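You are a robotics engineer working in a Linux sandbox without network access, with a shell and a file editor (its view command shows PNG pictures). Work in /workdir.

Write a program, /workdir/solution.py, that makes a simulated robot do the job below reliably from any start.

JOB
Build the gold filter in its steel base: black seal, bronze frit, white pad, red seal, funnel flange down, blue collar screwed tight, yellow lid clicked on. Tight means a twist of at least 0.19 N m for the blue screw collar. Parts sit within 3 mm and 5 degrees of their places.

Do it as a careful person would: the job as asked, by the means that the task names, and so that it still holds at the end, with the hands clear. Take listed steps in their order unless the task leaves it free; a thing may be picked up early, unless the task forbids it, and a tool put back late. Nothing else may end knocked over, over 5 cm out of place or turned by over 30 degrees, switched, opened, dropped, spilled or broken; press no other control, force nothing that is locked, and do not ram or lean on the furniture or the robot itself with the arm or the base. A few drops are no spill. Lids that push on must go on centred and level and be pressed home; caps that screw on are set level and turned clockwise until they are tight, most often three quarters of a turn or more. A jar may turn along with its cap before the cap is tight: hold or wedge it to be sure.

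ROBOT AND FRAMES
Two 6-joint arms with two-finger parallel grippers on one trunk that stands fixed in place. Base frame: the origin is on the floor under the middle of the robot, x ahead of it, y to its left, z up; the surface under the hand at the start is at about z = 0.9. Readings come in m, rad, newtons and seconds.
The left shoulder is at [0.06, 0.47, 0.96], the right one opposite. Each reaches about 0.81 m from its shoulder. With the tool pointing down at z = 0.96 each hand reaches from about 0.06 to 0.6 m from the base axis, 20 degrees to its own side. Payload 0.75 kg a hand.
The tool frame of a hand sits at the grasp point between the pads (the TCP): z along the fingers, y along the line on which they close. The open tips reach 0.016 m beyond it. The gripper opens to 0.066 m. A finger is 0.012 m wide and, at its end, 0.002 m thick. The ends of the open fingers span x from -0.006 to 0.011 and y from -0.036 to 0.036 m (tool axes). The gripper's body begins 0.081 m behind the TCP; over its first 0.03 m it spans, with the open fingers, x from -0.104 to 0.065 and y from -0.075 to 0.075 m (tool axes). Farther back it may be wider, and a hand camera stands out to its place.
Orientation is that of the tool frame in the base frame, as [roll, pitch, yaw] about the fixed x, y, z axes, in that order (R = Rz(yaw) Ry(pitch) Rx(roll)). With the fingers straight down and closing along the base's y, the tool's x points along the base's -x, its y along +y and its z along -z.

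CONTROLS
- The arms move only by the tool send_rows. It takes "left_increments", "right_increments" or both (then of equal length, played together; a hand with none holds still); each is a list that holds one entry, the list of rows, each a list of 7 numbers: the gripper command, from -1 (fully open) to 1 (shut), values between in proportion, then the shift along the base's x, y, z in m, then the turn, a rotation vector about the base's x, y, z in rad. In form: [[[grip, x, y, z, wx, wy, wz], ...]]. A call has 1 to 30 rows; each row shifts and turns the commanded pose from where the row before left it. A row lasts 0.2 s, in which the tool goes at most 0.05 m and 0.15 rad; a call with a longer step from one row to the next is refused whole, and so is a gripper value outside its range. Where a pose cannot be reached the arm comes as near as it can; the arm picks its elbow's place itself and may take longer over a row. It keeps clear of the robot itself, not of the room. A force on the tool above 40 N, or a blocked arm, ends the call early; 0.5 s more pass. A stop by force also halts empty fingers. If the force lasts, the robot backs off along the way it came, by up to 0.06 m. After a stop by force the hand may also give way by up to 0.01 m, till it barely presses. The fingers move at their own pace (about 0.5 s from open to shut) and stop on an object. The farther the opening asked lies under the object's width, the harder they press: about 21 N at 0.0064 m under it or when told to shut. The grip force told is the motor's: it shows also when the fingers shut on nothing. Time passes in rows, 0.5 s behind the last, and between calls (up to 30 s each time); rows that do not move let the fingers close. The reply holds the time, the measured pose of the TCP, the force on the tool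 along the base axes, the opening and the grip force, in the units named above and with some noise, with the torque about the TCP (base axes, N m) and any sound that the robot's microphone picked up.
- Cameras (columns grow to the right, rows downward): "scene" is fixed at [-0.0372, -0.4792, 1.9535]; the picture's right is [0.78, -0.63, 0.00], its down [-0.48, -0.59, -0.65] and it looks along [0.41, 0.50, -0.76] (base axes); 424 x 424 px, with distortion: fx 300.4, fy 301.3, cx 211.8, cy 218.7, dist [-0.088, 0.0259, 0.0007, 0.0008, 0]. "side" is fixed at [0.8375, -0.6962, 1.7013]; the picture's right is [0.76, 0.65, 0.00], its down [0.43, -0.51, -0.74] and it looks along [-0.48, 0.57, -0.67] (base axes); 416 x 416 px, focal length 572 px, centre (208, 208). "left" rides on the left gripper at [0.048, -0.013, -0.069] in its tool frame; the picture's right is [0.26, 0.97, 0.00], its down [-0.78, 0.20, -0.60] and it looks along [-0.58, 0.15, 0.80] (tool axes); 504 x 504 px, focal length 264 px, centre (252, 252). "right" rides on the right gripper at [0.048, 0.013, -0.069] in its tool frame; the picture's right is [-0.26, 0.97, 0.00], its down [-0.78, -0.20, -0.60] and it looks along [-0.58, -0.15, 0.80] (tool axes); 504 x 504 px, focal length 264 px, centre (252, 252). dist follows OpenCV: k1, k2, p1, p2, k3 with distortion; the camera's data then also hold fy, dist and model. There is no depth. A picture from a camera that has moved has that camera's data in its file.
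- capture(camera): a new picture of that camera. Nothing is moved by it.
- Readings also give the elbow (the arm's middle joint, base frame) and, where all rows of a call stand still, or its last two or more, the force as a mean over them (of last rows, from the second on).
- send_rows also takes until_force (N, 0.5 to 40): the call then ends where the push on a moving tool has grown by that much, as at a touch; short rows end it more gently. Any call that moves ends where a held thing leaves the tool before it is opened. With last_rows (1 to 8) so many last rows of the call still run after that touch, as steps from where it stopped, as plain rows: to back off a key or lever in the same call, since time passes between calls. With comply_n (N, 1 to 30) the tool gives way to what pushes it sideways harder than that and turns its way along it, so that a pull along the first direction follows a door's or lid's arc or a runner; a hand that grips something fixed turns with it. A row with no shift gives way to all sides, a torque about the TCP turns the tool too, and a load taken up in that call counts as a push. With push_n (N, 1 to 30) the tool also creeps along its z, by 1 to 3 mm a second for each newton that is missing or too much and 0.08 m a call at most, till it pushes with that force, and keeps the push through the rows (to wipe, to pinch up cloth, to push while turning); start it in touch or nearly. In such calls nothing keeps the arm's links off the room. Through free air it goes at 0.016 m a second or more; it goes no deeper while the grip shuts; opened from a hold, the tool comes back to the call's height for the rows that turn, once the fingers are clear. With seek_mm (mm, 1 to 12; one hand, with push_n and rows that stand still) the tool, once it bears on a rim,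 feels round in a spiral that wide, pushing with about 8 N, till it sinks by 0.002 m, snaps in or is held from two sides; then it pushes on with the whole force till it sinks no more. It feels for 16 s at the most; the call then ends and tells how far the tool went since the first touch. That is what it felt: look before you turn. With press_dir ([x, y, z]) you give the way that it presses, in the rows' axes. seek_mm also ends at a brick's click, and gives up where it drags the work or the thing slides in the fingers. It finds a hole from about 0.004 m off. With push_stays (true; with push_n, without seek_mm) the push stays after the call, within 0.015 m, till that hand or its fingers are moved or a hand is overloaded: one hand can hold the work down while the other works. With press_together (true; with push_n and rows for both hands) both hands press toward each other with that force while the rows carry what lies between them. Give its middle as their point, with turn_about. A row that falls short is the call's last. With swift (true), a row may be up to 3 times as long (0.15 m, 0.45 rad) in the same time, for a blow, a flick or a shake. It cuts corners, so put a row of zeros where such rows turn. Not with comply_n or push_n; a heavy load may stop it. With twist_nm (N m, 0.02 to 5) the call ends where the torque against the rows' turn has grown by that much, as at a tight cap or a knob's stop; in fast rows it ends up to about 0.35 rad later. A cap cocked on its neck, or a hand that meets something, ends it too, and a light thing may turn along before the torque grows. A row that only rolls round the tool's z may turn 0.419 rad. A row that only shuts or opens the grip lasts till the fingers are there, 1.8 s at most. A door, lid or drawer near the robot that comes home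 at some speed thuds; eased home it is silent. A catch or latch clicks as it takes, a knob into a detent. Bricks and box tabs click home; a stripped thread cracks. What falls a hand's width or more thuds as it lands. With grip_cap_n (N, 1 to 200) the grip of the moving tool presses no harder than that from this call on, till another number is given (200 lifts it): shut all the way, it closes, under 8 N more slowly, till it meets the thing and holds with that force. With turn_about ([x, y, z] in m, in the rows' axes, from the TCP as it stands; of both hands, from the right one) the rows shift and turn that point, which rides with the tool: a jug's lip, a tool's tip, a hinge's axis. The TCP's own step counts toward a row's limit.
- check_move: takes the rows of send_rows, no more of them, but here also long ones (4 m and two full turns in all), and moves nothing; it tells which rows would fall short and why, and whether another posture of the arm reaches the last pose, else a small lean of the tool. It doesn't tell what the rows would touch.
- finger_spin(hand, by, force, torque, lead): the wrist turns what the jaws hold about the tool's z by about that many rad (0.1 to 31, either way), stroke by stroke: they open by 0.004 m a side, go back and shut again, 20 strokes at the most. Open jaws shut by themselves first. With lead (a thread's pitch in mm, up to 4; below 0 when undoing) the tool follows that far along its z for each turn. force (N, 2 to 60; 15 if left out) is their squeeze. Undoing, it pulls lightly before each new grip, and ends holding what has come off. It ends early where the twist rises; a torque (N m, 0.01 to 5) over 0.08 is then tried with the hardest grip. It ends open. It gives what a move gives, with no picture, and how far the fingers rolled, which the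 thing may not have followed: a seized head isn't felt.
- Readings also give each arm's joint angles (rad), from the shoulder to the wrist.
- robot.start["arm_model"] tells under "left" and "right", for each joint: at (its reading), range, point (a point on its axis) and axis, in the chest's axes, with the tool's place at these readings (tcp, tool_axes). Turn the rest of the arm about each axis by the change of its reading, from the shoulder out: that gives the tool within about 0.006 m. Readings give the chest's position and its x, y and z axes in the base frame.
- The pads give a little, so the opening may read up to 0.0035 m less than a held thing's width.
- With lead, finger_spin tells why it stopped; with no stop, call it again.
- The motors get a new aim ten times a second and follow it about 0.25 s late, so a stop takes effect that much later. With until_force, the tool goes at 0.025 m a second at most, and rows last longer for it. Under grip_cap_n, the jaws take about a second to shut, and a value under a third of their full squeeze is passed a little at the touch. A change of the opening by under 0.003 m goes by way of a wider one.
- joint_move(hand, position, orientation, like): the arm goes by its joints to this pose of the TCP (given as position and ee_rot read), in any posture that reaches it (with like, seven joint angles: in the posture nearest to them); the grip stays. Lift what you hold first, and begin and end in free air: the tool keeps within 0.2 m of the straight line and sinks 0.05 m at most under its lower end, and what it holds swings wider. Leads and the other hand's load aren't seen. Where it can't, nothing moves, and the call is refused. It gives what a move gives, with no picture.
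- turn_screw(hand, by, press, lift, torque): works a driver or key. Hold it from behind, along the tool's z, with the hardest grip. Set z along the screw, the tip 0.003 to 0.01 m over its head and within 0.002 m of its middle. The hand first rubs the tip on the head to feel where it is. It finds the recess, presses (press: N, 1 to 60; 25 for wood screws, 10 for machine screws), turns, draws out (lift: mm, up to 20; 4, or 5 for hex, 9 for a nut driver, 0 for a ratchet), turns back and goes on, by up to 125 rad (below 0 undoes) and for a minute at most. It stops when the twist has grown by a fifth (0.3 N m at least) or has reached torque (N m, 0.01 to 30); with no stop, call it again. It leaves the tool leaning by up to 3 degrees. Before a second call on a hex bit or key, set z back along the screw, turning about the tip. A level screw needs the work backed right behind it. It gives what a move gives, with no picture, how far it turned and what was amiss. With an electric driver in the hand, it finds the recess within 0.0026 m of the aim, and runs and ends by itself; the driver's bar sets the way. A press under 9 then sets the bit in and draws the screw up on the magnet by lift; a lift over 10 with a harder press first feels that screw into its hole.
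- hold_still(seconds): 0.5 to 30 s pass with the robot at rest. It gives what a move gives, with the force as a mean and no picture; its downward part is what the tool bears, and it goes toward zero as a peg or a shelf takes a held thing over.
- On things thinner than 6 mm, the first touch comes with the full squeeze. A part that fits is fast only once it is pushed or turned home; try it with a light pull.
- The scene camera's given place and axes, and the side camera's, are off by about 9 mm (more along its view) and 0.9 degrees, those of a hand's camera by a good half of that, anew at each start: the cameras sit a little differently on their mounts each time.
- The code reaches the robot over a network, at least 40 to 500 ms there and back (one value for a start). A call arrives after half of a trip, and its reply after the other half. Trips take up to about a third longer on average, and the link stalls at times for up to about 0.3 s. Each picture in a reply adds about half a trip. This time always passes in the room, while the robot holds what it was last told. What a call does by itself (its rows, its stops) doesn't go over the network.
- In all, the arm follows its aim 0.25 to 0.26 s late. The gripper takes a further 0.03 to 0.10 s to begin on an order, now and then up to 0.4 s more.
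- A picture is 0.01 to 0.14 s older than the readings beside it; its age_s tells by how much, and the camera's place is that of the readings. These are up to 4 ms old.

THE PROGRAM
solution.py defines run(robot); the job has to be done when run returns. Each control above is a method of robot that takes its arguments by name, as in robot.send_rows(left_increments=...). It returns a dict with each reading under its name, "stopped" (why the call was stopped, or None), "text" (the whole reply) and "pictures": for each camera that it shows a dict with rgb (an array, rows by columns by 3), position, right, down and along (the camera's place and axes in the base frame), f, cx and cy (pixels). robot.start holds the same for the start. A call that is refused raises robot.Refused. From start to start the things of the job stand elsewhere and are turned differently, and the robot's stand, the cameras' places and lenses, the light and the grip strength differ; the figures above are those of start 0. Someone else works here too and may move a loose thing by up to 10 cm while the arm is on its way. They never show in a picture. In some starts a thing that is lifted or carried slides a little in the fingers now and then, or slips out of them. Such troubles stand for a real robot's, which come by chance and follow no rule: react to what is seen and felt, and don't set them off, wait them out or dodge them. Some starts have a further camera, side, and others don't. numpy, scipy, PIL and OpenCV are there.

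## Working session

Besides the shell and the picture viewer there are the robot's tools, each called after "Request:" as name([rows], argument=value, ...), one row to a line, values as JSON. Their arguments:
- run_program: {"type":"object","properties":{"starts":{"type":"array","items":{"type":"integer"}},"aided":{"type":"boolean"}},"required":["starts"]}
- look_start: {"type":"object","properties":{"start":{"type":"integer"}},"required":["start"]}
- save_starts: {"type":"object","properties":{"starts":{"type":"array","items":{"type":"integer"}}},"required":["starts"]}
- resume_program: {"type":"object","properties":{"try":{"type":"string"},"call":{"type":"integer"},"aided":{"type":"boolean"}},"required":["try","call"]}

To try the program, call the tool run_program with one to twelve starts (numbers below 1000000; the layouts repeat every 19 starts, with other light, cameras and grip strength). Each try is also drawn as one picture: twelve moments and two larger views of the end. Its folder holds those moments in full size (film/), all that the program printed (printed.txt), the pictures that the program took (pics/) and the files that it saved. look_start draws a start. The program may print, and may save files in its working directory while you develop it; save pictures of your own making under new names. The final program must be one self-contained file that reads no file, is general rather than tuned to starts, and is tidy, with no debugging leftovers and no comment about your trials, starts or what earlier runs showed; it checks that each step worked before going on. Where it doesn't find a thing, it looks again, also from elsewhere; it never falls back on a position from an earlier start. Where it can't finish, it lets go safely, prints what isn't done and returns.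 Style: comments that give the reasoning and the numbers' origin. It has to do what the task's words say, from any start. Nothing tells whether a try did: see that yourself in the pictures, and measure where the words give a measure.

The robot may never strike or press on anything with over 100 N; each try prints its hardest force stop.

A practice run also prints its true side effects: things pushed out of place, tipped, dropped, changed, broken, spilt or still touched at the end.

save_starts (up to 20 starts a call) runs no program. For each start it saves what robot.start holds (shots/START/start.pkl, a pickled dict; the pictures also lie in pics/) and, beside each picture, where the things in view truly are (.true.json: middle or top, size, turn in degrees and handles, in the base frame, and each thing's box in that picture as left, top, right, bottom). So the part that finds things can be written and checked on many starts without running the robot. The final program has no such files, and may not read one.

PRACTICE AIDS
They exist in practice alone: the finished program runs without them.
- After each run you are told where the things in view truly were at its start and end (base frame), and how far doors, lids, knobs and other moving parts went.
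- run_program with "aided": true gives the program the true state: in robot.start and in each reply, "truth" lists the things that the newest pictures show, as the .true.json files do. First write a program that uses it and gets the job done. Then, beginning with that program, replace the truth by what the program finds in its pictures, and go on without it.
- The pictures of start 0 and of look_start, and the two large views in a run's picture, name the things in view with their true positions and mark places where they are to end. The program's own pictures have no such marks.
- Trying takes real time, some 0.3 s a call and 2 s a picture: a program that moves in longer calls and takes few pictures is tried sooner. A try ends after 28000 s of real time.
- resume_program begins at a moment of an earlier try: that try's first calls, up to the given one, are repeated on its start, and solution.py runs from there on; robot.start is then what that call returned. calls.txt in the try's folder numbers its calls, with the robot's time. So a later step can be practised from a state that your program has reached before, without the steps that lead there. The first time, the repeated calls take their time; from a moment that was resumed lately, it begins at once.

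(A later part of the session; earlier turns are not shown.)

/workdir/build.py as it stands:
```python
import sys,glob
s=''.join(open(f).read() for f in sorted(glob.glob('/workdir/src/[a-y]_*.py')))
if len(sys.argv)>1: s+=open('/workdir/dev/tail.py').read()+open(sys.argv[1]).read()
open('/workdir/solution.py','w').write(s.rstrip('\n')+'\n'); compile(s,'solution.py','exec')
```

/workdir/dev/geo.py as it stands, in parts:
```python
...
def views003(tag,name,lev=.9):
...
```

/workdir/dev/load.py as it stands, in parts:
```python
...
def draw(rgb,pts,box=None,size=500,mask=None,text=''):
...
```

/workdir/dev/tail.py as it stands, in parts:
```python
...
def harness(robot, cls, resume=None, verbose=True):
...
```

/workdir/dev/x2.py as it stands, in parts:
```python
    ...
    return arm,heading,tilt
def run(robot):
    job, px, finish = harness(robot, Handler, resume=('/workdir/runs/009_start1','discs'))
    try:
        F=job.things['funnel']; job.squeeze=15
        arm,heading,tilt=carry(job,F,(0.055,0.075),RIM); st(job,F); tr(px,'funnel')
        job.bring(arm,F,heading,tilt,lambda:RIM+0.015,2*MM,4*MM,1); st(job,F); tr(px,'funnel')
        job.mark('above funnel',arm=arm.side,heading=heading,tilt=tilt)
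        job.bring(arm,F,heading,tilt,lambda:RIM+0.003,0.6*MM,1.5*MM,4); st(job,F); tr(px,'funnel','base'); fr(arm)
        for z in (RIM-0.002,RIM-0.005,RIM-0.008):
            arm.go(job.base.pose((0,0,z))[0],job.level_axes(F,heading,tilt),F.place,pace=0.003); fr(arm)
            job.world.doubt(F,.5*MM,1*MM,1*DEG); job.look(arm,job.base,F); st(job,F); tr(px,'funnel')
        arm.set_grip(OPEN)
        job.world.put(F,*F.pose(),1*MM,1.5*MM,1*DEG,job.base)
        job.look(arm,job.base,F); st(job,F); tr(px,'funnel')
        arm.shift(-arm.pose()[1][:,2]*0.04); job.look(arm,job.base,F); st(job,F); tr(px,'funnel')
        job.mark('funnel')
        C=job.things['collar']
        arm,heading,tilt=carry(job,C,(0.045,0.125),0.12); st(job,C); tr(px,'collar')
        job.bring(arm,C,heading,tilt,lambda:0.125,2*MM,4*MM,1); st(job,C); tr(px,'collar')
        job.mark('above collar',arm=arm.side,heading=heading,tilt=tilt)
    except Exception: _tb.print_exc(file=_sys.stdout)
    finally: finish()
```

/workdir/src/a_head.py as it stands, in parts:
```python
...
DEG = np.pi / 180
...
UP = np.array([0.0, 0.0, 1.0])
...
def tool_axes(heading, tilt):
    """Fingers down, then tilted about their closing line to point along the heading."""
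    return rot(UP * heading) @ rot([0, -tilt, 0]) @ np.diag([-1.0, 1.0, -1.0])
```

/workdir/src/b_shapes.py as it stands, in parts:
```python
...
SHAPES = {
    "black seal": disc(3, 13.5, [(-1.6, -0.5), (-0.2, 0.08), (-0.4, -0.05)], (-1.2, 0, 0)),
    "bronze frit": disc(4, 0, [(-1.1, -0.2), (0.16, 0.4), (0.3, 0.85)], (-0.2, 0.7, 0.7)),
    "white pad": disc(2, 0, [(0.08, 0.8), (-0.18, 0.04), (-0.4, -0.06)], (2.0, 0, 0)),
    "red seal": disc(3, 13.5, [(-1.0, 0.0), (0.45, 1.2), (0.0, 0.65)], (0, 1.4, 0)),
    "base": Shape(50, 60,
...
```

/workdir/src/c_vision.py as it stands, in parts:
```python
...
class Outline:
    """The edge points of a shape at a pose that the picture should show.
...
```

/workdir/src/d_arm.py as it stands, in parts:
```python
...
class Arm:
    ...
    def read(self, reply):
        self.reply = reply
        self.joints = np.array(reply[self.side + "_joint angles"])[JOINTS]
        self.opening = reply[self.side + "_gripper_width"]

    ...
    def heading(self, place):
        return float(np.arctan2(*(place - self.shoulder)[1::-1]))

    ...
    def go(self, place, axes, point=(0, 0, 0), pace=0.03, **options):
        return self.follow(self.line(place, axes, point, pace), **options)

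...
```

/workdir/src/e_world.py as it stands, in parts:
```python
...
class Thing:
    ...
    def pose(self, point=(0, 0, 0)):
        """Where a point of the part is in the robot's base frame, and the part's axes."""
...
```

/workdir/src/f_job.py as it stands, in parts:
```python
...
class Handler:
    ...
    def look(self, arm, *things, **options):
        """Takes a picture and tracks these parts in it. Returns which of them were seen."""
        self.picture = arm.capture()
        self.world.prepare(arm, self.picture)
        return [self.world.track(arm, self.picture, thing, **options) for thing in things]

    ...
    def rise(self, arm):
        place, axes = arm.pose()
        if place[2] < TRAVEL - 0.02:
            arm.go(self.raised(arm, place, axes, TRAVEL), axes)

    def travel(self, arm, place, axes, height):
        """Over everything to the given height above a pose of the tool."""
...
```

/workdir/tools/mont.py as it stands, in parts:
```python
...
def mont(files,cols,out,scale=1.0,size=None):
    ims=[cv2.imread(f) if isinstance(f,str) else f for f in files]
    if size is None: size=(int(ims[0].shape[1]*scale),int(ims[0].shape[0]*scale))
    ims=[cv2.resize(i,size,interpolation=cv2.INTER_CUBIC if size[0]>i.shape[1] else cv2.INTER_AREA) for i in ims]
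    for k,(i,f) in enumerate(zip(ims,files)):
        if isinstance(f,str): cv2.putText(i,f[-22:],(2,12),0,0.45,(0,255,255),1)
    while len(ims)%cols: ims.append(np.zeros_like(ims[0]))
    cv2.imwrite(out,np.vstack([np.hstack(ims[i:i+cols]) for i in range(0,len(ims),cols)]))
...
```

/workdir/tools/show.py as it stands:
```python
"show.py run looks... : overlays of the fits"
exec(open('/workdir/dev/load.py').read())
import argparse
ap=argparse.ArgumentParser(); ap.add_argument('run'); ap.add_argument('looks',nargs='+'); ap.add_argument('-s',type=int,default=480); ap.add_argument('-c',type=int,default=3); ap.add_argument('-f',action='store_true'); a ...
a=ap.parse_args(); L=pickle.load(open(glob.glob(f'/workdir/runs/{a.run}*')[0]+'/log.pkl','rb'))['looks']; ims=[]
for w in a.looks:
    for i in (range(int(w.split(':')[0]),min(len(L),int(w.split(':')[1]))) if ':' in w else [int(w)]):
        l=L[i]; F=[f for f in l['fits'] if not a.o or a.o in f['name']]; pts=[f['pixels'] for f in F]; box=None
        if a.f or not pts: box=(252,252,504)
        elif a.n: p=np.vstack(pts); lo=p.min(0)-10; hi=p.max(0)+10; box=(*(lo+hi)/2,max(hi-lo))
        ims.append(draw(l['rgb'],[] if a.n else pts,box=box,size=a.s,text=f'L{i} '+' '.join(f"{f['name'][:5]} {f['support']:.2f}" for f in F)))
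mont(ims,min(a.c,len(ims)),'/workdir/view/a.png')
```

Request:
resume_program(try="009_start1", call=147, aided=true)

```text
start 1: the program ran to its end; ended at 339 s after 89 calls; force stops 0; side effects: gf collar is still touched; picture: runs/010_start1/film.png
truly, at the start (base frame, m): steel filter base middle [0.325, 0.036, 0.93], turned -91.0 degrees; black seal middle [0.284, 0.18, 0.916], turned -111.0 degrees; bronze frit middle [0.352, 0.154, 0.917], turned -111.0 degrees; white filter pad middle [0.31, 0.247, 0.916], turned -111.0 degrees; red seal middle [0.378, 0.222, 0.916], turned -111.0 degrees; clear filter funnel middle [0.357, -0.274, 0.93], turned -127.0 degrees; blue screw collar middle [0.466, -0.169, 0.91], turned -150.0 degrees; yellow funnel lid middle [0.3, -0.06, 0.906], turned -180.0 degrees; disc rest middle [0.331, 0.201, 0.907], turned -111.0 degrees; waste bottle cap middle [0.665, 0.115, 1.064], turned -90.0 degrees; waste bottle middle [0.665, 0.115, 0.986], turned -90.0 degrees; wash bottle middle [0.676, 0.224, 1.005], turned -30.0 degrees; memory module middle [0.612, -0.245, 0.905], turned -85.0 degrees; short stir bar middle [0.674, -0.035, 0.908], turned -82.0 degrees
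truly, at the end (base frame, m): steel filter base middle [0.325, 0.036, 0.93], turned -91.0 degrees; black seal middle [0.314, 0.036, 0.945], turned -117.0 degrees; bronze frit middle [0.314, 0.036, 0.949], turned -124.0 degrees; white filter pad middle [0.314, 0.036, 0.952], turned -128.0 degrees; red seal middle [0.314, 0.037, 0.955], turned -135.0 degrees; clear filter funnel middle [0.314, 0.037, 0.986], turned -98.0 degrees; blue screw collar middle [0.315, 0.039, 1.031], turned -124.0 degrees; yellow funnel lid middle [0.3, -0.06, 0.906], turned -180.0 degrees; disc rest middle [0.331, 0.201, 0.907], turned -111.0 degrees; waste bottle cap middle [0.665, 0.115, 1.064], turned -90.0 degrees; waste bottle middle [0.665, 0.115, 0.986], turned -90.0 degrees; glass dish middle [0.685, -0.035, 0.907], turned -90.0 degrees; long stir bar middle [0.696, -0.035, 0.908], turned -102.0 degrees; wash bottle middle [0.676, 0.224, 1.005], turned -30.0 degrees; memory module middle [0.612, -0.245, 0.905], turned -85.0 degrees
truly, parts that move: left waste cupboard door turns from 0 (shut) to 108 (open) degrees: 0 at the start, 0 to 0 on the way, 0 at the end
ilt 0 
    F [1.4, 1.1, 10.4] M [-0.15, 0.17, 0.04] w 0.0392 g 15.2
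  [204] L11 r base        view 0.54 sup 0.83 surp 1.7 [ 0.7 -0.2 -0.2] [0.1 0.1]
  [204] L11 r funnel      view 0.82 sup 0.83 surp 0.6 [-0.2 -0.2  0.1] [-0.1  0.4]
    funnel over base [ 0.2  -0.53 58.97] tilt 0.2
   truth clear filter funnel [0.315, 0.037, 0.986] [0.956, 1.016] yaw -97.0 tilt 0 
    F [0.6, 1.4, 13.9] M [-0.16, 0.14, 0.09] w 0.0392 g 14.9
  [206] L12 r base        view 0.54 sup 0.85 surp 1.6 [ 0.4 -0.5 -0.3] [ 0.1 -0.1]
  [206] L12 r funnel      view 0.82 sup 0.81 surp 1.7 [-0.5 -0.7  1. ] [-0.2  0.6]
    funnel over base [ 0.01 -0.3  59.23] tilt 0.2
   truth clear filter funnel [0.315, 0.037, 0.986] [0.956, 1.016] yaw -98.0 tilt 0 
  [208] L13 r base        view 0.53 sup 0.88 surp 2.9 [-0.9  0.5 -0. ] [ 0.1 -0.1]
  [208] L13 r funnel      view 1.00 sup 0.86 surp 0.9 [ 0.7 -0.5  0.2] [-0. -0.]
    funnel over base [-0.31 -0.28 59.45] tilt 0.2
   truth clear filter funnel [0.315, 0.037, 0.986] [0.956, 1.016] yaw -98.0 tilt 0 
  [210] L14 r base        view 0.58 sup 0.82 surp 0.8 [-0.4  0.7 -0.5] [0. 0.]
  [210] L14 r funnel      view 1.00 sup 0.83 surp 0.8 [ 0.1 -0.2  0.1] [0.1 0. ]
    funnel over base [-0.25 -0.37 59.49] tilt 0.2
   truth clear filter funnel [0.315, 0.037, 0.986] [0.956, 1.016] yaw -98.0 tilt 0 
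MARK funnel call 210 t 299.8 {}
  [212] L15 r collar      view 1.00 sup 0.83 surp 1.9 [-2.1 -0.4  5.8] [-0.1 -0.1]
  [214] L16 r collar      view 1.00 sup 0.82 surp 0.7 [ 0.1 -0.4 -0.9] [-0.1  0.2]
  [219] L17 r collar      view 0.97 sup 0.82 surp 0.8 [-0.1 -0.3 -0.7] [-0.   0.1]
  [224] L18 r collar      view 0.97 sup 0.83 surp 1.2 [ 0.1 -0.3  0.2] [ 0.  -0.1]
  [227] L19 r collar      view 0.89 sup 0.82 surp 0.3 [-0.3  0.  -0.1] [-0.2 -0.3]
  [229] L20 r base        view 0.55 sup 0.74 surp 1.4 [ 3.4 -1.3 -4.9] [-0.2  0. ]
  [229] L20 r collar      view 0.89 sup 0.82 surp 0.5 [-0.   0.1 -0.1] [0.1 0.1]
    collar over base [-11.27 -17.44 168.  ] tilt 0.3
   truth blue screw collar [0.303, 0.023, 1.071] [1.061, 1.081] yaw -124.0 tilt 0 
  [236] L21 r base        view 0.50 sup 0.88 surp 2.0 [ 0.9 -0.2  0.8] [0.3 0.4]
  [236] L21 r collar      view 0.89 sup 0.83 surp 0.3 [-0.   0.1 -0. ] [0.1 0. ]
    collar over base [ -1.02  -0.19 127.  ] tilt 0.2
   truth blue screw collar [0.315, 0.039, 1.031] [1.021, 1.041] yaw -124.0 tilt 0 
MARK above collar call 236 t 338.8 {'arm': 'right', 'heading': np.float64(1.1217325490983838), 'tilt': np.float64(0.20943951023931956)}
```

```bash
cd /workdir && head -60 runs/010_start1/printed.txt | cut -c1-150; python tools/show.py 010 3 5 6 9 12 14 18 19 21 -s 420
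```

```text
  [151] L0 r funnel      view 1.00 sup 0.82 surp 0.8 [-1.6  0.3  1.5] [ 0.4 -0.1]
  [153] L1 r funnel      view 1.00 sup 0.88 surp 1.3 [ 0.3 -0.7  0.4] [ 0.1 -0.2]
  [156] L2 r funnel      view 1.00 sup 0.87 surp 1.4 [ 1.  -0.4  0.2] [ 0.1 -0.3]
  [160] L3 r funnel      view 1.00 sup 0.89 surp 2.7 [-0.7  0.4 -0.2] [0.1 0. ]
  [163] L4 r funnel      view 0.82 sup 0.88 surp 0.3 [-0.2 -0.2  0.2] [-0.1 -0.1]
  [165] L5 r base        view 0.54 sup 0.83 surp 2.2 [ 6.8 -4.1 -2. ] [0.2 0.6]
  [165] L5 r funnel      view 0.82 sup 0.78 surp 0.6 [ 0.1  0.  -0. ] [-0.  -0.1]
    funnel over base [-10.59  -3.65  98.04] tilt 0.4
   truth clear filter funnel [0.304, 0.035, 1.024] [0.993, 1.054] yaw -96.0 tilt 1 
  [173] L6 r base        view 0.56 sup 0.82 surp 2.7 [-0.6 -1.2 -0.6] [0.  0.2]
  [173] L6 r funnel      view 0.82 sup 0.80 surp 0.4 [ 0.  -0.1 -0. ] [-0.1  0. ]
    funnel over base [ 0.14 -0.09 76.39] tilt 0.6
   truth clear filter funnel [0.315, 0.038, 1.002] [0.972, 1.033] yaw -97.0 tilt 1 
MARK above funnel call 173 t 248.1 {'arm': 'right', 'heading': np.float64(1.1218993092914806), 'tilt': np.float64(0.20943951023931956)}
  [182] L7 r base        view 0.55 sup 0.83 surp 2.3 [0.2 1.6 0.3] [ 0.2 -0.2]
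  [182] L7 r funnel      view 0.82 sup 0.77 surp 4.6 [0.5 0.9 0. ] [ 0.8 -1.3]
  [191] L8 r base        view 0.54 sup 0.92 surp 1.0 [ 0.5 -0.3 -0. ] [0.  0.1]
  [191] L8 r funnel      view 0.82 sup 0.83 surp 2.7 [-0.3 -0.4 -0. ] [-0.5  1. ]
  [200] L9 r base        view 0.55 sup 0.85 surp 1.0 [0.1 0.5 0.2] [ 0.1 -0. ]
  [200] L9 r funnel      view 0.82 sup 0.76 surp 0.6 [-0.1 -0.1 -0.1] [-0.   0.1]
    funnel over base [ 0.19  0.29 61.98] tilt 0.1
   truth clear filter funnel [0.315, 0.038, 0.989] [0.959, 1.019] yaw -97.0 tilt 0 
   truth steel filter base [0.325, 0.036, 0.93] [0.9, 0.96] yaw -91.0 tilt 0 
    F [2.3, 5.1, 7.3] M [-0.18, 0.03, 0.0] w 0.0392 g 14.5
    F [1.5, 3.8, 0.7] M [0.01, 0.03, 0.05] w 0.0392 g 15.2
  [202] L10 r base        view 0.54 sup 0.83 surp 1.0 [-0.3 -0.2  0.1] [0. 0.]
  [202] L10 r funnel      view 0.82 sup 0.82 surp 0.4 [-0.1 -0.1  0. ] [-0.   0.1]
    funnel over base [-0.18 -0.79 59.6 ] tilt 0.1
   truth clear filter funnel [0.315, 0.037, 0.986] [0.956, 1.016] yaw -97.0 tilt 0 
    F [1.4, 1.1, 10.4] M [-0.15, 0.17, 0.04] w 0.0392 g 15.2
  [204] L11 r base        view 0.54 sup 0.83 surp 1.7 [ 0.7 -0.2 -0.2] [0.1 0.1]
  [204] L11 r funnel      view 0.82 sup 0.83 surp 0.6 [-0.2 -0.2  0.1] [-0.1  0.4]
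    funnel over base [ 0.2  -0.53 58.97] tilt 0.2
   truth clear filter funnel [0.315, 0.037, 0.986] [0.956, 1.016] yaw -97.0 tilt 0 
    F [0.6, 1.4, 13.9] M [-0.16, 0.14, 0.09] w 0.0392 g 14.9
  [206] L12 r base        view 0.54 sup 0.85 surp 1.6 [ 0.4 -0.5 -0.3] [ 0.1 -0.1]
  [206] L12 r funnel      view 0.82 sup 0.81 surp 1.7 [-0.5 -0.7  1. ] [-0.2  0.6]
    funnel over base [ 0.01 -0.3  59.23] tilt 0.2
   truth clear filter funnel [0.315, 0.037, 0.986] [0.956, 1.016] yaw -98.0 tilt 0 
  [208] L13 r base        view 0.53 sup 0.88 surp 2.9 [-0.9  0.5 -0. ] [ 0.1 -0.1]
  [208] L13 r funnel      view 1.00 sup 0.86 surp 0.9 [ 0.7 -0.5  0.2] [-0. -0.]
    funnel over base [-0.31 -0.28 59.45] tilt 0.2
   truth clear filter funnel [0.315, 0.037, 0.986] [0.956, 1.016] yaw -98.0 tilt 0 
  [210] L14 r base        view 0.58 sup 0.82 surp 0.8 [-0.4  0.7 -0.5] [0. 0.]
  [210] L14 r funnel      view 1.00 sup 0.83 surp 0.8 [ 0.1 -0.2  0.1] [0.1 0. ]
    funnel over base [-0.25 -0.37 59.49] tilt 0.2
   truth clear filter funnel [0.315, 0.037, 0.986] [0.956, 1.016] yaw -98.0 tilt 0 
MARK funnel call 210 t 299.8 {}
  [212] L15 r collar      view 1.00 sup 0.83 surp 1.9 [-2.1 -0.4  5.8] [-0.1 -0.1]
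  [214] L16 r collar      view 1.00 sup 0.82 surp 0.7 [ 0.1 -0.4 -0.9] [-0.1  0.2]
  [219] L17 r collar      view 0.97 sup 0.82 surp 0.8 [-0.1 -0.3 -0.7] [-0.   0.1]
  [224] L18 r collar      view 0.97 sup 0.83 surp 1.2 [ 0.1 -0.3  0.2] [ 0.  -0.1]
  [227] L19 r collar      view 0.89 sup 0.82 surp 0.3 [-0.3  0.  -0.1] [-0.2 -0.3]
  [229] L20 r base        view 0.55 sup 0.74 surp 1.4 [ 3.4 -1.3 -4.9] [-0.2  0. ]
  [229] L20 r collar      view 0.89 sup 0.82 surp 0.5 [-0.   0.1 -0.1] [0.1 0.1]
    collar over base [-11.27 -17.44 168.  ] tilt 0.3
   truth blue screw collar [0.303, 0.023, 1.071] [1.061, 1.081] yaw -124.0 tilt 0 
  [236] L21 r base        view 0.50 sup 0.88 surp 2.0 [ 0.9 -0.2  0.8] [0.3 0.4]
  [236] L21 r collar      view 0.89 sup 0.83 surp 0.3 [-0.   0.1 -0. ] [0.1 0. ]
    collar over base [ -1.02  -0.19 127.  ] tilt 0.2
```

View /workdir/view/a.png

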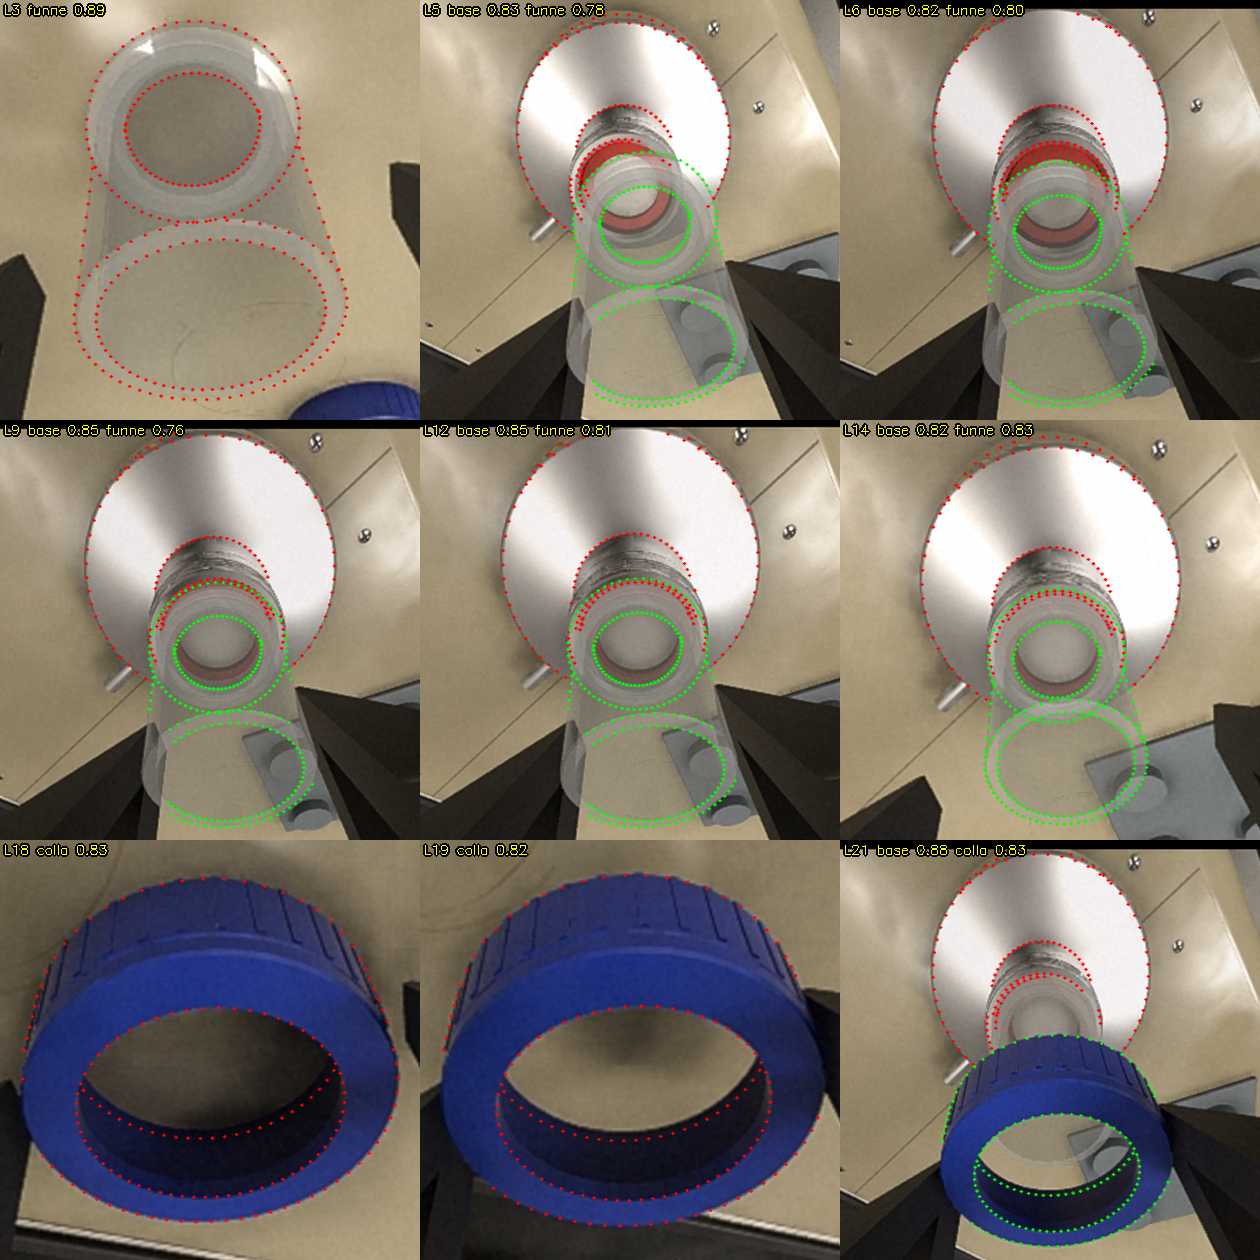

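```bash
cd /workdir && python - <<'E'
import pickle
for run in ('009','010'):
    import glob
    D=pickle.load(open(glob.glob(f'runs/{run}*')[0]+'/log.pkl','rb'))
    last=None
    for n,name,k,r in D['calls']:
        for s in ('left','right'):
            if s+'_increments' in k and r[s+'_grasp_force']>3:
                v=(r[s+'_gripper_width'])
                if last is None or abs(v-last)>3e-4: print(run,n,s,v,r[s+'_grasp_force'])
                last=v
E
cat dev/geo.py; cat /tmp/g1.py
```

```text
009 18 left 0.0361 7.9
009 128 left 0.0358 6.0
010 161 right 0.0392 14.7
010 225 right 0.056 14.4
exec(open('/workdir/dev/load.py').read())
exec(open('/workdir/dev/tail.py').read())
class R_: pass
def views(run,name,minsup=0.55,maxd=0.25,step=1,pred=None):
    D=pickle.load(open(glob.glob(f'/workdir/runs/{run}*')[0]+'/log.pkl','rb')); r=R_(); r.start=D['start']; H=Handler(r); out=[]
    for i,l in enumerate(D['looks']):
        for f in l['fits']:
            if f['name']==name and f['support']>minsup and f['in_view']>.35 and np.linalg.norm(f['place']-f['eye'])<maxd:
                restore(H,l['state']); a=getattr(H,l['side'])
                if pred and not pred(H): continue
                p=Picture(dict(l['cam'],rgb=l['rgb']),l['joints'],l['opening']); a.joints=l['joints']; mask_fingers(p,a.mount); H.world.aim(a,p)
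                # others, moved along with the fit
                th=H.things[name]; p0,a0=th.pose(); oth=[]
                for o in H.things.values():
                    if o.known and o is not th:
                        op,oa=o.pose()
                        if flat(op-p0)>.15: continue
                        if isinstance(o.holder,Arm): op=f['eye']+f['cam']@p.axes.T@(op-p.eye); oa=f['cam']@p.axes.T@oa
                        elif not isinstance(th.holder,Arm): op=op+f['place']-p0
                        oth.append((o.shape,op,oa))
                p.eye,p.axes=f['eye'],f['cam']; p.slope=p.colour=None
                out.append([p,f['place'].copy(),f['axes'].copy(),oth,f'{run} L{i}']); break
    return out[::step]
def bundle(V,make,g,free,reaches=(3,3,2,2,1.5,1.5,1.5),name=None):
    g=dict(g)
    def mk(g):
        s=make(g)
        if name: SHAPES[name]=s
        return s
    for reach in reaches:
        N=np.eye(len(free))/1.0**2; b=np.zeros(len(free)); sup=[]; keep=[]
        for v in V:
            p,pl,ax,oth=v[:4]; sh=mk(g); L=Outline(p,sh,pl,ax,oth)
            if len(L.pixels)<15: continue
            off,found=p.nearest_edges(L.pixels,L.normals,reach,L.signs,sh.tint); G=[]
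            for k in free:
                h=dict(g); h[k]+=1e-5; M=Outline(p,mk(h),pl,ax,oth)
                G.append(((M.pixels-L.pixels)*L.normals).sum(1)/1e-5 if len(M.pixels)==len(L.pixels) else 0*off)
            G=np.array(G).reshape(len(free),len(off)).T; A=L.change; pr=np.diag(1/np.array([.01]*3+[.05]*2)**2)
            st,_=robust_step(A[found],off[found],pr,np.zeros(5),reach/3); res=off-A@st
            w=found/(1+(res/(reach/3))**2)/.36; AA=np.linalg.inv(A.T@(A*w[:,None])+pr); AG=A.T@(G*w[:,None])
            N+=G.T@(G*w[:,None])-AG.T@AA@AG; b+=G.T@(w*res); keep.append((v,st,AA@AG))
            sup+=[(k,(found&(abs(res)<.9))[L.groups==k].mean(),np.median(res[L.groups==k])) for k in set(L.groups)]
        d=np.linalg.solve(N,b)*1.3 if free else np.zeros(0)
        for k,x in zip(free,d): g[k]+=x
        for v,st,K in keep: st=st-K@d; v[1]=v[1]+st[:3]; v[2]=tilted(v[2],st[3:])
    mk(g); sup=np.array(sup); print({k:round(float(x),2) for k,x in g.items()})
    print('  '.join('%d: %.2f %+.2f/%.2f'%(k,sup[sup[:,0]==k,1].mean(),np.median(sup[sup[:,0]==k,2]),np.std(sup[sup[:,0]==k,2])) for k in sorted(set(sup[:,0]))))
    return g
def overlay(V,shape,size=480,cols=3):
    ims=[]
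    for p,pl,ax,oth,tag in V:
        L=Outline(p,shape,pl,ax,oth); ims.append(draw(p.raw_rgb if hasattr(p,'raw_rgb') else p.rgb,[L.pixels[L.groups==k] for k in sorted(set(L.groups))],size=size,text=tag))
    mont(ims,cols,'/workdir/view/a.png')
def views003(tag,name,lev=.9):
    log=pickle.load(open('/workdir/runs/003_start0/log.pkl','rb')); r=R_(); r.start=pickle.load(open('/workdir/shots/0/start.pkl','rb')); H=Handler(r); a=H.right; out=[]
    P=[e for e in log if e['kind']=='pic']
    a.mount=fit_mount([Picture(P[i]['pic'],None,.066) for i in (17,20,21)],*a.mount); th=H.things[name]; H.world.put(th,layout(0)[name],np.eye(3),.003,.001,.003)
    for i,e in enumerate(P):
        if e['tag']!=tag: continue
        a.read(e['r']); p=Picture(e['pic'],a.joints,a.opening); H.world.prepare(a,p); f=H.world.measure(a,p,th); eye,cam=p.eye,p.axes
        if f.support>.5 and f.in_view>.3: H.world.accept(a,p,f); p.eye,p.axes=eye,cam; out.append([p,f.place,f.axes,[],f'003 {i}'])
    return out
exec(open('/workdir/dev/geo.py').read())
def make(g):
    return Shape(50,60,[(50,g['zf'],FAR,CREASE),(50,g['zf'],NEAR,CREASE),(50,g['zb'],NEAR,CREASE),(g['ro'],g['zo'],FAR,CREASE),(g['rb'],g['zc'],ALL,CREASE),(g['rb'],g['zw'],FAR,CREASE),(g['rd'],g['zw'],ALL,CREASE),(g['rn'],g['zn'],NEAR,CREASE),(g['rt'],60,NEAR,CREASE)],
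      [(50,3,22),(g['rn'],30,43)],[(0,50,0,g['zf']),(0,g['rn'],0,g['zw']),(g['rb'],23.4,g['zw'],g['zc']),(21,22.8,58,60)],(42,24),[(0,0)]*3,None)
g=dict(zf=23.3,zb=2,ro=23.3,zo=59.3,rb=19.1,zc=58,zw=44,rd=3.9,rn=23.4,zn=28,rt=21)
SHAPES['base']=make(g)
V=views003('steel filter base','base')+views('009','base',step=2); print(len(V))
g=bundle(V,make,g,[]); g=bundle(V,make,g,[k for k in g if k!='zw'],(3,3,2,2,2,2,1.5,1.5,1.5,1.5))
overlay([V[i] for i in (1,2,3,4,5,11)],make(g),500)
```

```bash
cd /workdir && python - <<'E'
import pickle,glob
for s in range(19):
    d=pickle.load(open(f'shots/{s}/start.pkl','rb'))['pictures']
    print(s,{c:(round(p['f'],1),p['cx'],p['cy'],p['rgb'].shape[0],'dist' in p) for c,p in d.items() if c in('left','right')})
E
cat > /tmp/v.py <<'E'
exec(open('/workdir/dev/geo.py').read())
V=views003('steel filter base','base'); print([(v[4],((v[0].eye-v[1])*1000).round(0)) for v in V])
ims=[]
for v in V[-4:]:
    p=v[0]; L=Outline(p,SHAPES['base'],v[1],v[2]); lo=L.pixels.min(0)-8; hi=L.pixels.max(0)+8
    ims.append(draw(p.raw['rgb'] if hasattr(p,'raw') else p.rgb,[L.pixels[::2]],box=(*(lo+hi)/2,max(hi-lo)),size=700,text=v[4]))
mont(ims,2,'/workdir/view/a.png')
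E
python /tmp/v.py
```

```text
0 {'right': (263.7, 252.0, 252.0, 504, False), 'left': (263.7, 252.0, 252.0, 504, False)}
1 {'right': (263.7, 252.0, 252.0, 504, False), 'left': (263.7, 252.0, 252.0, 504, False)}
2 {'right': (263.7, 252.0, 252.0, 504, False), 'left': (263.7, 252.0, 252.0, 504, False)}
3 {'right': (263.7, 252.0, 252.0, 504, False), 'left': (263.7, 252.0, 252.0, 504, False)}
4 {'right': (263.7, 252.0, 252.0, 504, False), 'left': (263.7, 252.0, 252.0, 504, False)}
5 {'right': (263.7, 252.0, 252.0, 504, False), 'left': (263.7, 252.0, 252.0, 504, False)}
6 {'right': (263.7, 252.0, 252.0, 504, False), 'left': (263.7, 252.0, 252.0, 504, False)}
7 {'right': (263.7, 252.0, 252.0, 504, False), 'left': (263.7, 252.0, 252.0, 504, False)}
8 {'right': (263.7, 252.0, 252.0, 504, False), 'left': (263.7, 252.0, 252.0, 504, False)}
9 {'right': (263.7, 252.0, 252.0, 504, False), 'left': (263.7, 252.0, 252.0, 504, False)}
10 {'right': (263.7, 252.0, 252.0, 504, False), 'left': (263.7, 252.0, 252.0, 504, False)}
11 {'right': (263.7, 252.0, 252.0, 504, False), 'left': (263.7, 252.0, 252.0, 504, False)}
12 {'right': (263.7, 252.0, 252.0, 504, False), 'left': (263.7, 252.0, 252.0, 504, False)}
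13 {'right': (263.7, 252.0, 252.0, 504, False), 'left': (263.7, 252.0, 252.0, 504, False)}
14 {'right': (263.7, 252.0, 252.0, 504, False), 'left': (263.7, 252.0, 252.0, 504, False)}
15 {'right': (263.7, 252.0, 252.0, 504, False), 'left': (263.7, 252.0, 252.0, 504, False)}
16 {'right': (263.7, 252.0, 252.0, 504, False), 'left': (263.7, 252.0, 252.0, 504, False)}
17 {'right': (263.7, 252.0, 252.0, 504, False), 'left': (263.7, 252.0, 252.0, 504, False)}
18 {'right': (263.7, 252.0, 252.0, 504, False), 'left': (263.7, 252.0, 252.0, 504, False)}
[('003 0', array([-63.,  -8., 229.])), ('003 1', array([-60.,  -8., 187.])), ('003 2', array([-51.,   1., 160.])), ('003 3', array([-66., -11., 134.])), ('003 4', array([-78., -20., 105.])), ('003 5', array([-82., -23.,  89.])), ('003 6', array([-76., -19., 194.])), ('003 7', array([-29., -43., 168.])), ('003 8', array([-57.,  39., 167.])), ('003 9', array([-66., -10., 200.]))]
```

View /workdir/view/a.png

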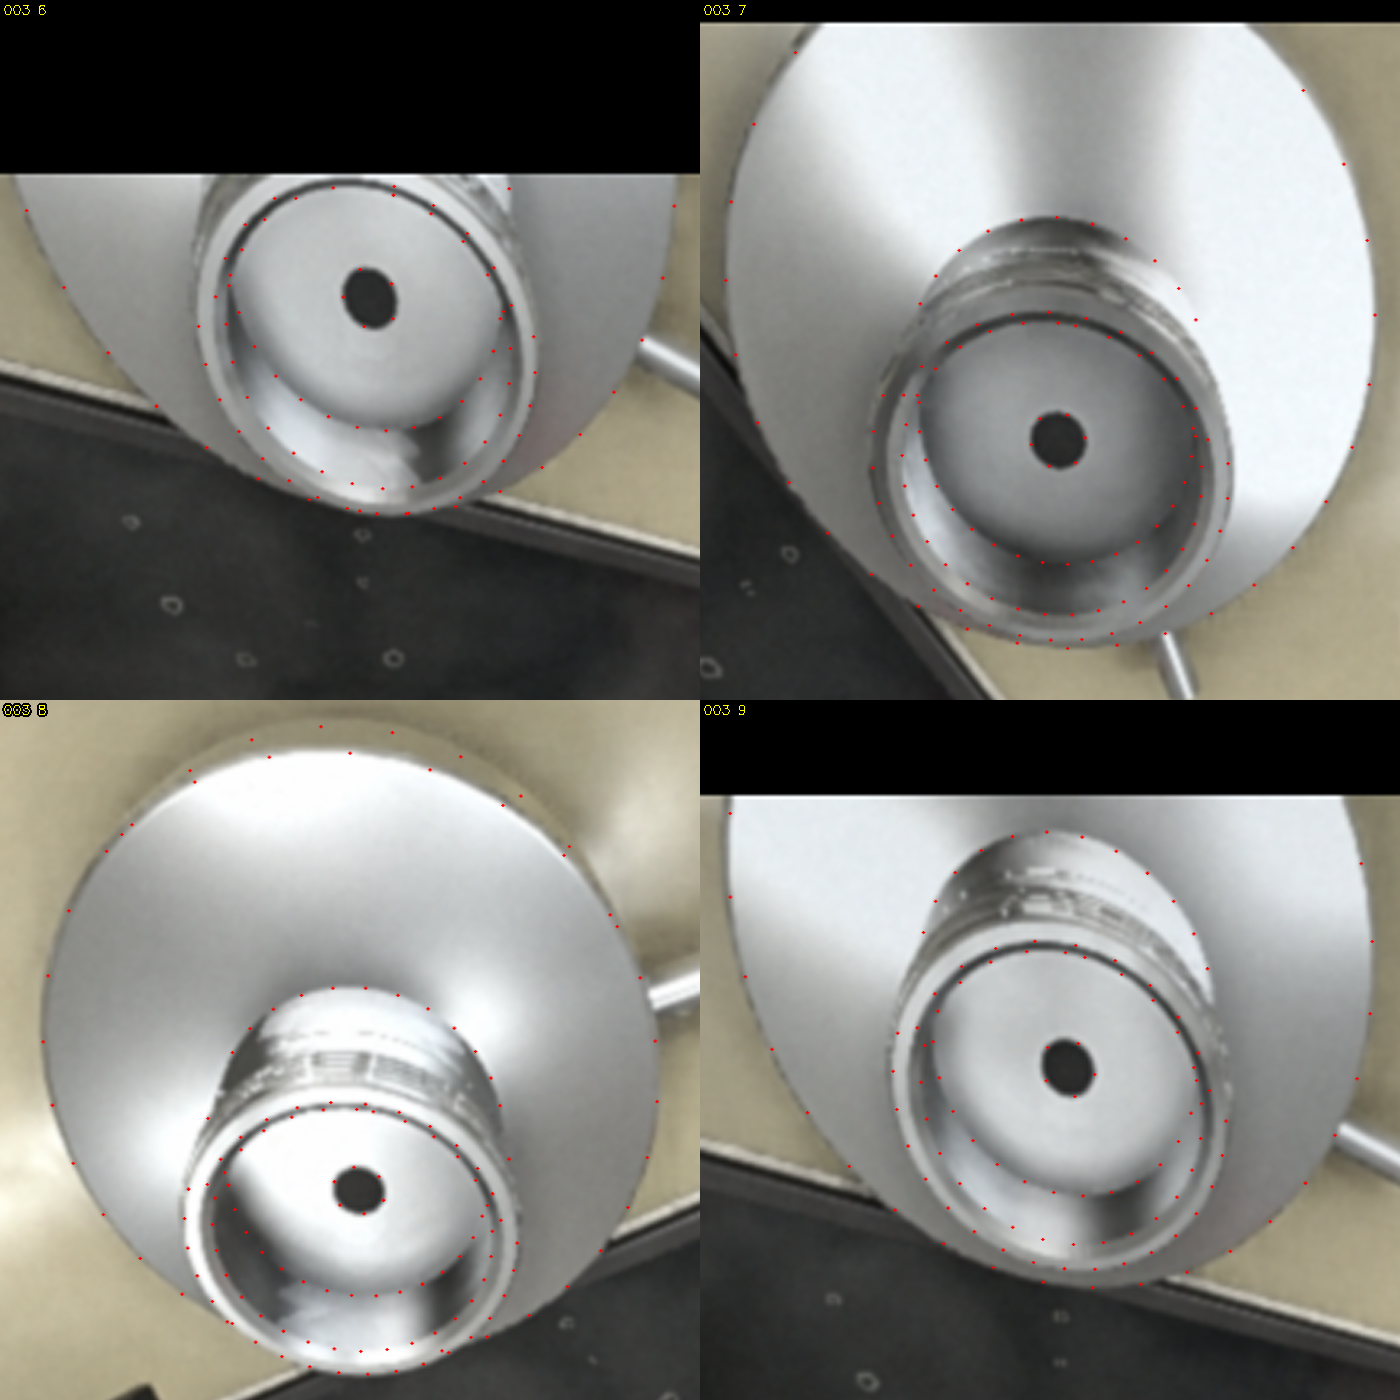

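```bash
cd /workdir && python - <<'E'
s=open('dev/x2.py').read()
open('dev/helpers.py','w').write(s[:s.index('def run(')])
b=open('build.py').read().replace("open('/workdir/dev/tail.py').read()+","open('/workdir/dev/tail.py').read()+open('/workdir/dev/helpers.py').read()+")
open('build.py','w').write(b)
E
cat > dev/x3.py <<'E'
def run(robot):
    job, px, finish = harness(robot, Handler, resume=('/workdir/runs/010_start1','funnel'))
    try:
        arm=job.right; F=job.things['funnel']; job.rise(arm)
        for name,views in (('base',((50,.085,.10),(50,.08,.05),(50,.05,.075),(50,.045,.11),(30,.05,.10),(15,.04,.13))),('collar',((50,.05,.04),(35,.04,.04),(10,.02,.04))),('lid',((50,.05,.04),(35,.04,.04),(10,.02,.04)))):
            th=job.things[name]; c=th.pose()[0]; h=arm.heading(c); first=True
            for tilt,back,z in views:
                ax=tool_axes(h,tilt*DEG); p=c-back*np.array([np.cos(h),np.sin(h),0])+UP*z
                if first: job.travel(arm,p,ax,p[2]+.05); first=False
                arm.go(p,ax); job.look(arm,*([th,F] if name=='base' else [th]))
            job.rise(arm)
    except Exception: _tb.print_exc(file=_sys.stdout)
    finally: finish()
E
python build.py dev/x3.py
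```

```text
(no output)
```

Request:
resume_program(try="010_start1", call=210, aided=true)

```text
start 1: the program ran to its end; ended at 339 s after 31 calls; force stops 0; side effects: none; picture: runs/011_start1/film.png
truly, at the start (base frame, m): steel filter base middle [0.325, 0.036, 0.93], turned -91.0 degrees; black seal middle [0.284, 0.18, 0.916], turned -111.0 degrees; bronze frit middle [0.352, 0.154, 0.917], turned -111.0 degrees; white filter pad middle [0.31, 0.247, 0.916], turned -111.0 degrees; red seal middle [0.378, 0.222, 0.916], turned -111.0 degrees; clear filter funnel middle [0.357, -0.274, 0.93], turned -127.0 degrees; blue screw collar middle [0.466, -0.169, 0.91], turned -150.0 degrees; yellow funnel lid middle [0.3, -0.06, 0.906], turned -180.0 degrees; disc rest middle [0.331, 0.201, 0.907], turned -111.0 degrees; waste bottle cap middle [0.665, 0.115, 1.064], turned -90.0 degrees; waste bottle middle [0.665, 0.115, 0.986], turned -90.0 degrees; wash bottle middle [0.676, 0.224, 1.005], turned -30.0 degrees; memory module middle [0.612, -0.245, 0.905], turned -85.0 degrees; short stir bar middle [0.674, -0.035, 0.908], turned -82.0 degrees
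truly, at the end (base frame, m): steel filter base middle [0.325, 0.036, 0.93], turned -91.0 degrees; white filter pad middle [0.314, 0.036, 0.952], turned -128.0 degrees; red seal middle [0.314, 0.037, 0.955], turned -135.0 degrees; clear filter funnel middle [0.315, 0.037, 0.986], turned -98.0 degrees; blue screw collar middle [0.466, -0.169, 0.91], turned -150.0 degrees; yellow funnel lid middle [0.3, -0.06, 0.906], turned -180.0 degrees; disc rest middle [0.331, 0.201, 0.907], turned -111.0 degrees; memory module middle [0.612, -0.245, 0.905], turned -85.0 degrees; waste bottle cap middle [0.665, 0.115, 1.064], turned -90.0 degrees; intake tray middle [0.645, -0.25, 0.916], turned -86.0 degrees; waste bottle middle [0.665, 0.115, 0.986], turned -90.0 degrees; glass dish middle [0.685, -0.035, 0.907], turned -90.0 degrees; memory module middle [0.646, -0.252, 0.905], turned -87.0 degrees; long stir bar middle [0.696, -0.035, 0.908], turned -102.0 degrees; laptop memory module middle [0.678, -0.205, 0.905], turned -86.0 degrees
truly, parts that move: hood light switch turns from -14 (shut) to 14 (open) degrees: 14 at the start, 14 to 14 on the way, 14 at the end
  [214] L0 r base        view 0.79 sup 0.68 surp 1.9 [ 8.  -2.5  0.5] [-0.3  0. ]
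  [214] L0 r funnel      view 1.00 sup 0.69 surp 5.6 [ 0.8  1.1 -2.1] [-0.2  0.1]
  [216] L1 r base        view 0.95 sup 0.85 surp 2.4 [ 1.6 -1.3  2.4] [0.2 0. ]
  [216] L1 r funnel      view 1.00 sup 0.64 surp 3.9 [ 0.6  0.7 -1. ] [-0.   0.1]
  [218] L2 r base        view 0.81 sup 0.67 surp 2.3 [-2.  -1.2 -0.8] [-0.4 -0.1]
  [218] L2 r funnel      view 1.00 sup 0.70 surp 3.8 [ 0.4  0.5 -0.9] [ 0.  -0.3]
  [220] L3 r base        view 0.59 sup 0.64 surp 1.3 [-1.   0.5 -0.9] [-0.2  0.2]
  [220] L3 r funnel      view 1.00 sup 0.81 surp 3.2 [ 0.2 -0.1 -0.8] [-0.1 -0.1]
  [222] L4 r base        view 0.69 sup 0.65 surp 0.5 [0.6 0.7 0.6] [0.1 0. ]
  [222] L4 r funnel      view 1.00 sup 0.74 surp 2.1 [ 0.2  0.1 -0.5] [ 0.3 -0.1]
  [224] L5 r base        view 0.64 sup 0.81 surp 0.6 [1.7 0.7 0.2] [ 0.2 -0. ]
  [224] L5 r funnel      view 1.00 sup 0.85 surp 2.1 [-0.  -0.3  0.7] [ 0.4 -0.1]
  [228] L6 r collar      view 1.00 sup 0.79 surp 3.1 [-1.8 -3.   0.8] [ 0.4 -0.9]
  [230] L7 r collar      view 1.00 sup 0.76 surp 1.9 [-1.2  2.1  2.3] [-0.1 -0.6]
  [232] L8 r collar      view 1.00 sup 0.84 surp 2.1 [-1.1  1.9  3.3] [-0.2  0.2]
  [236] L9 r lid         view 1.00 sup 0.98 surp 0.9 [ 2.1 -0.7 -0.5] [0.3 0.1]
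  [238] L10 r lid         view 1.00 sup 0.91 surp 0.7 [-0.7 -0.1 -0. ] [-0.1 -0.2]
  [240] L11 r lid         view 1.00 sup 0.99 surp 1.0 [-0.2  0.7  1.3] [-0.1  0. ]
```

```bash
cd /workdir && python tools/show.py 011 1 2 6 9 -s 700 -c 2 -n
```

```text
(no output)
```

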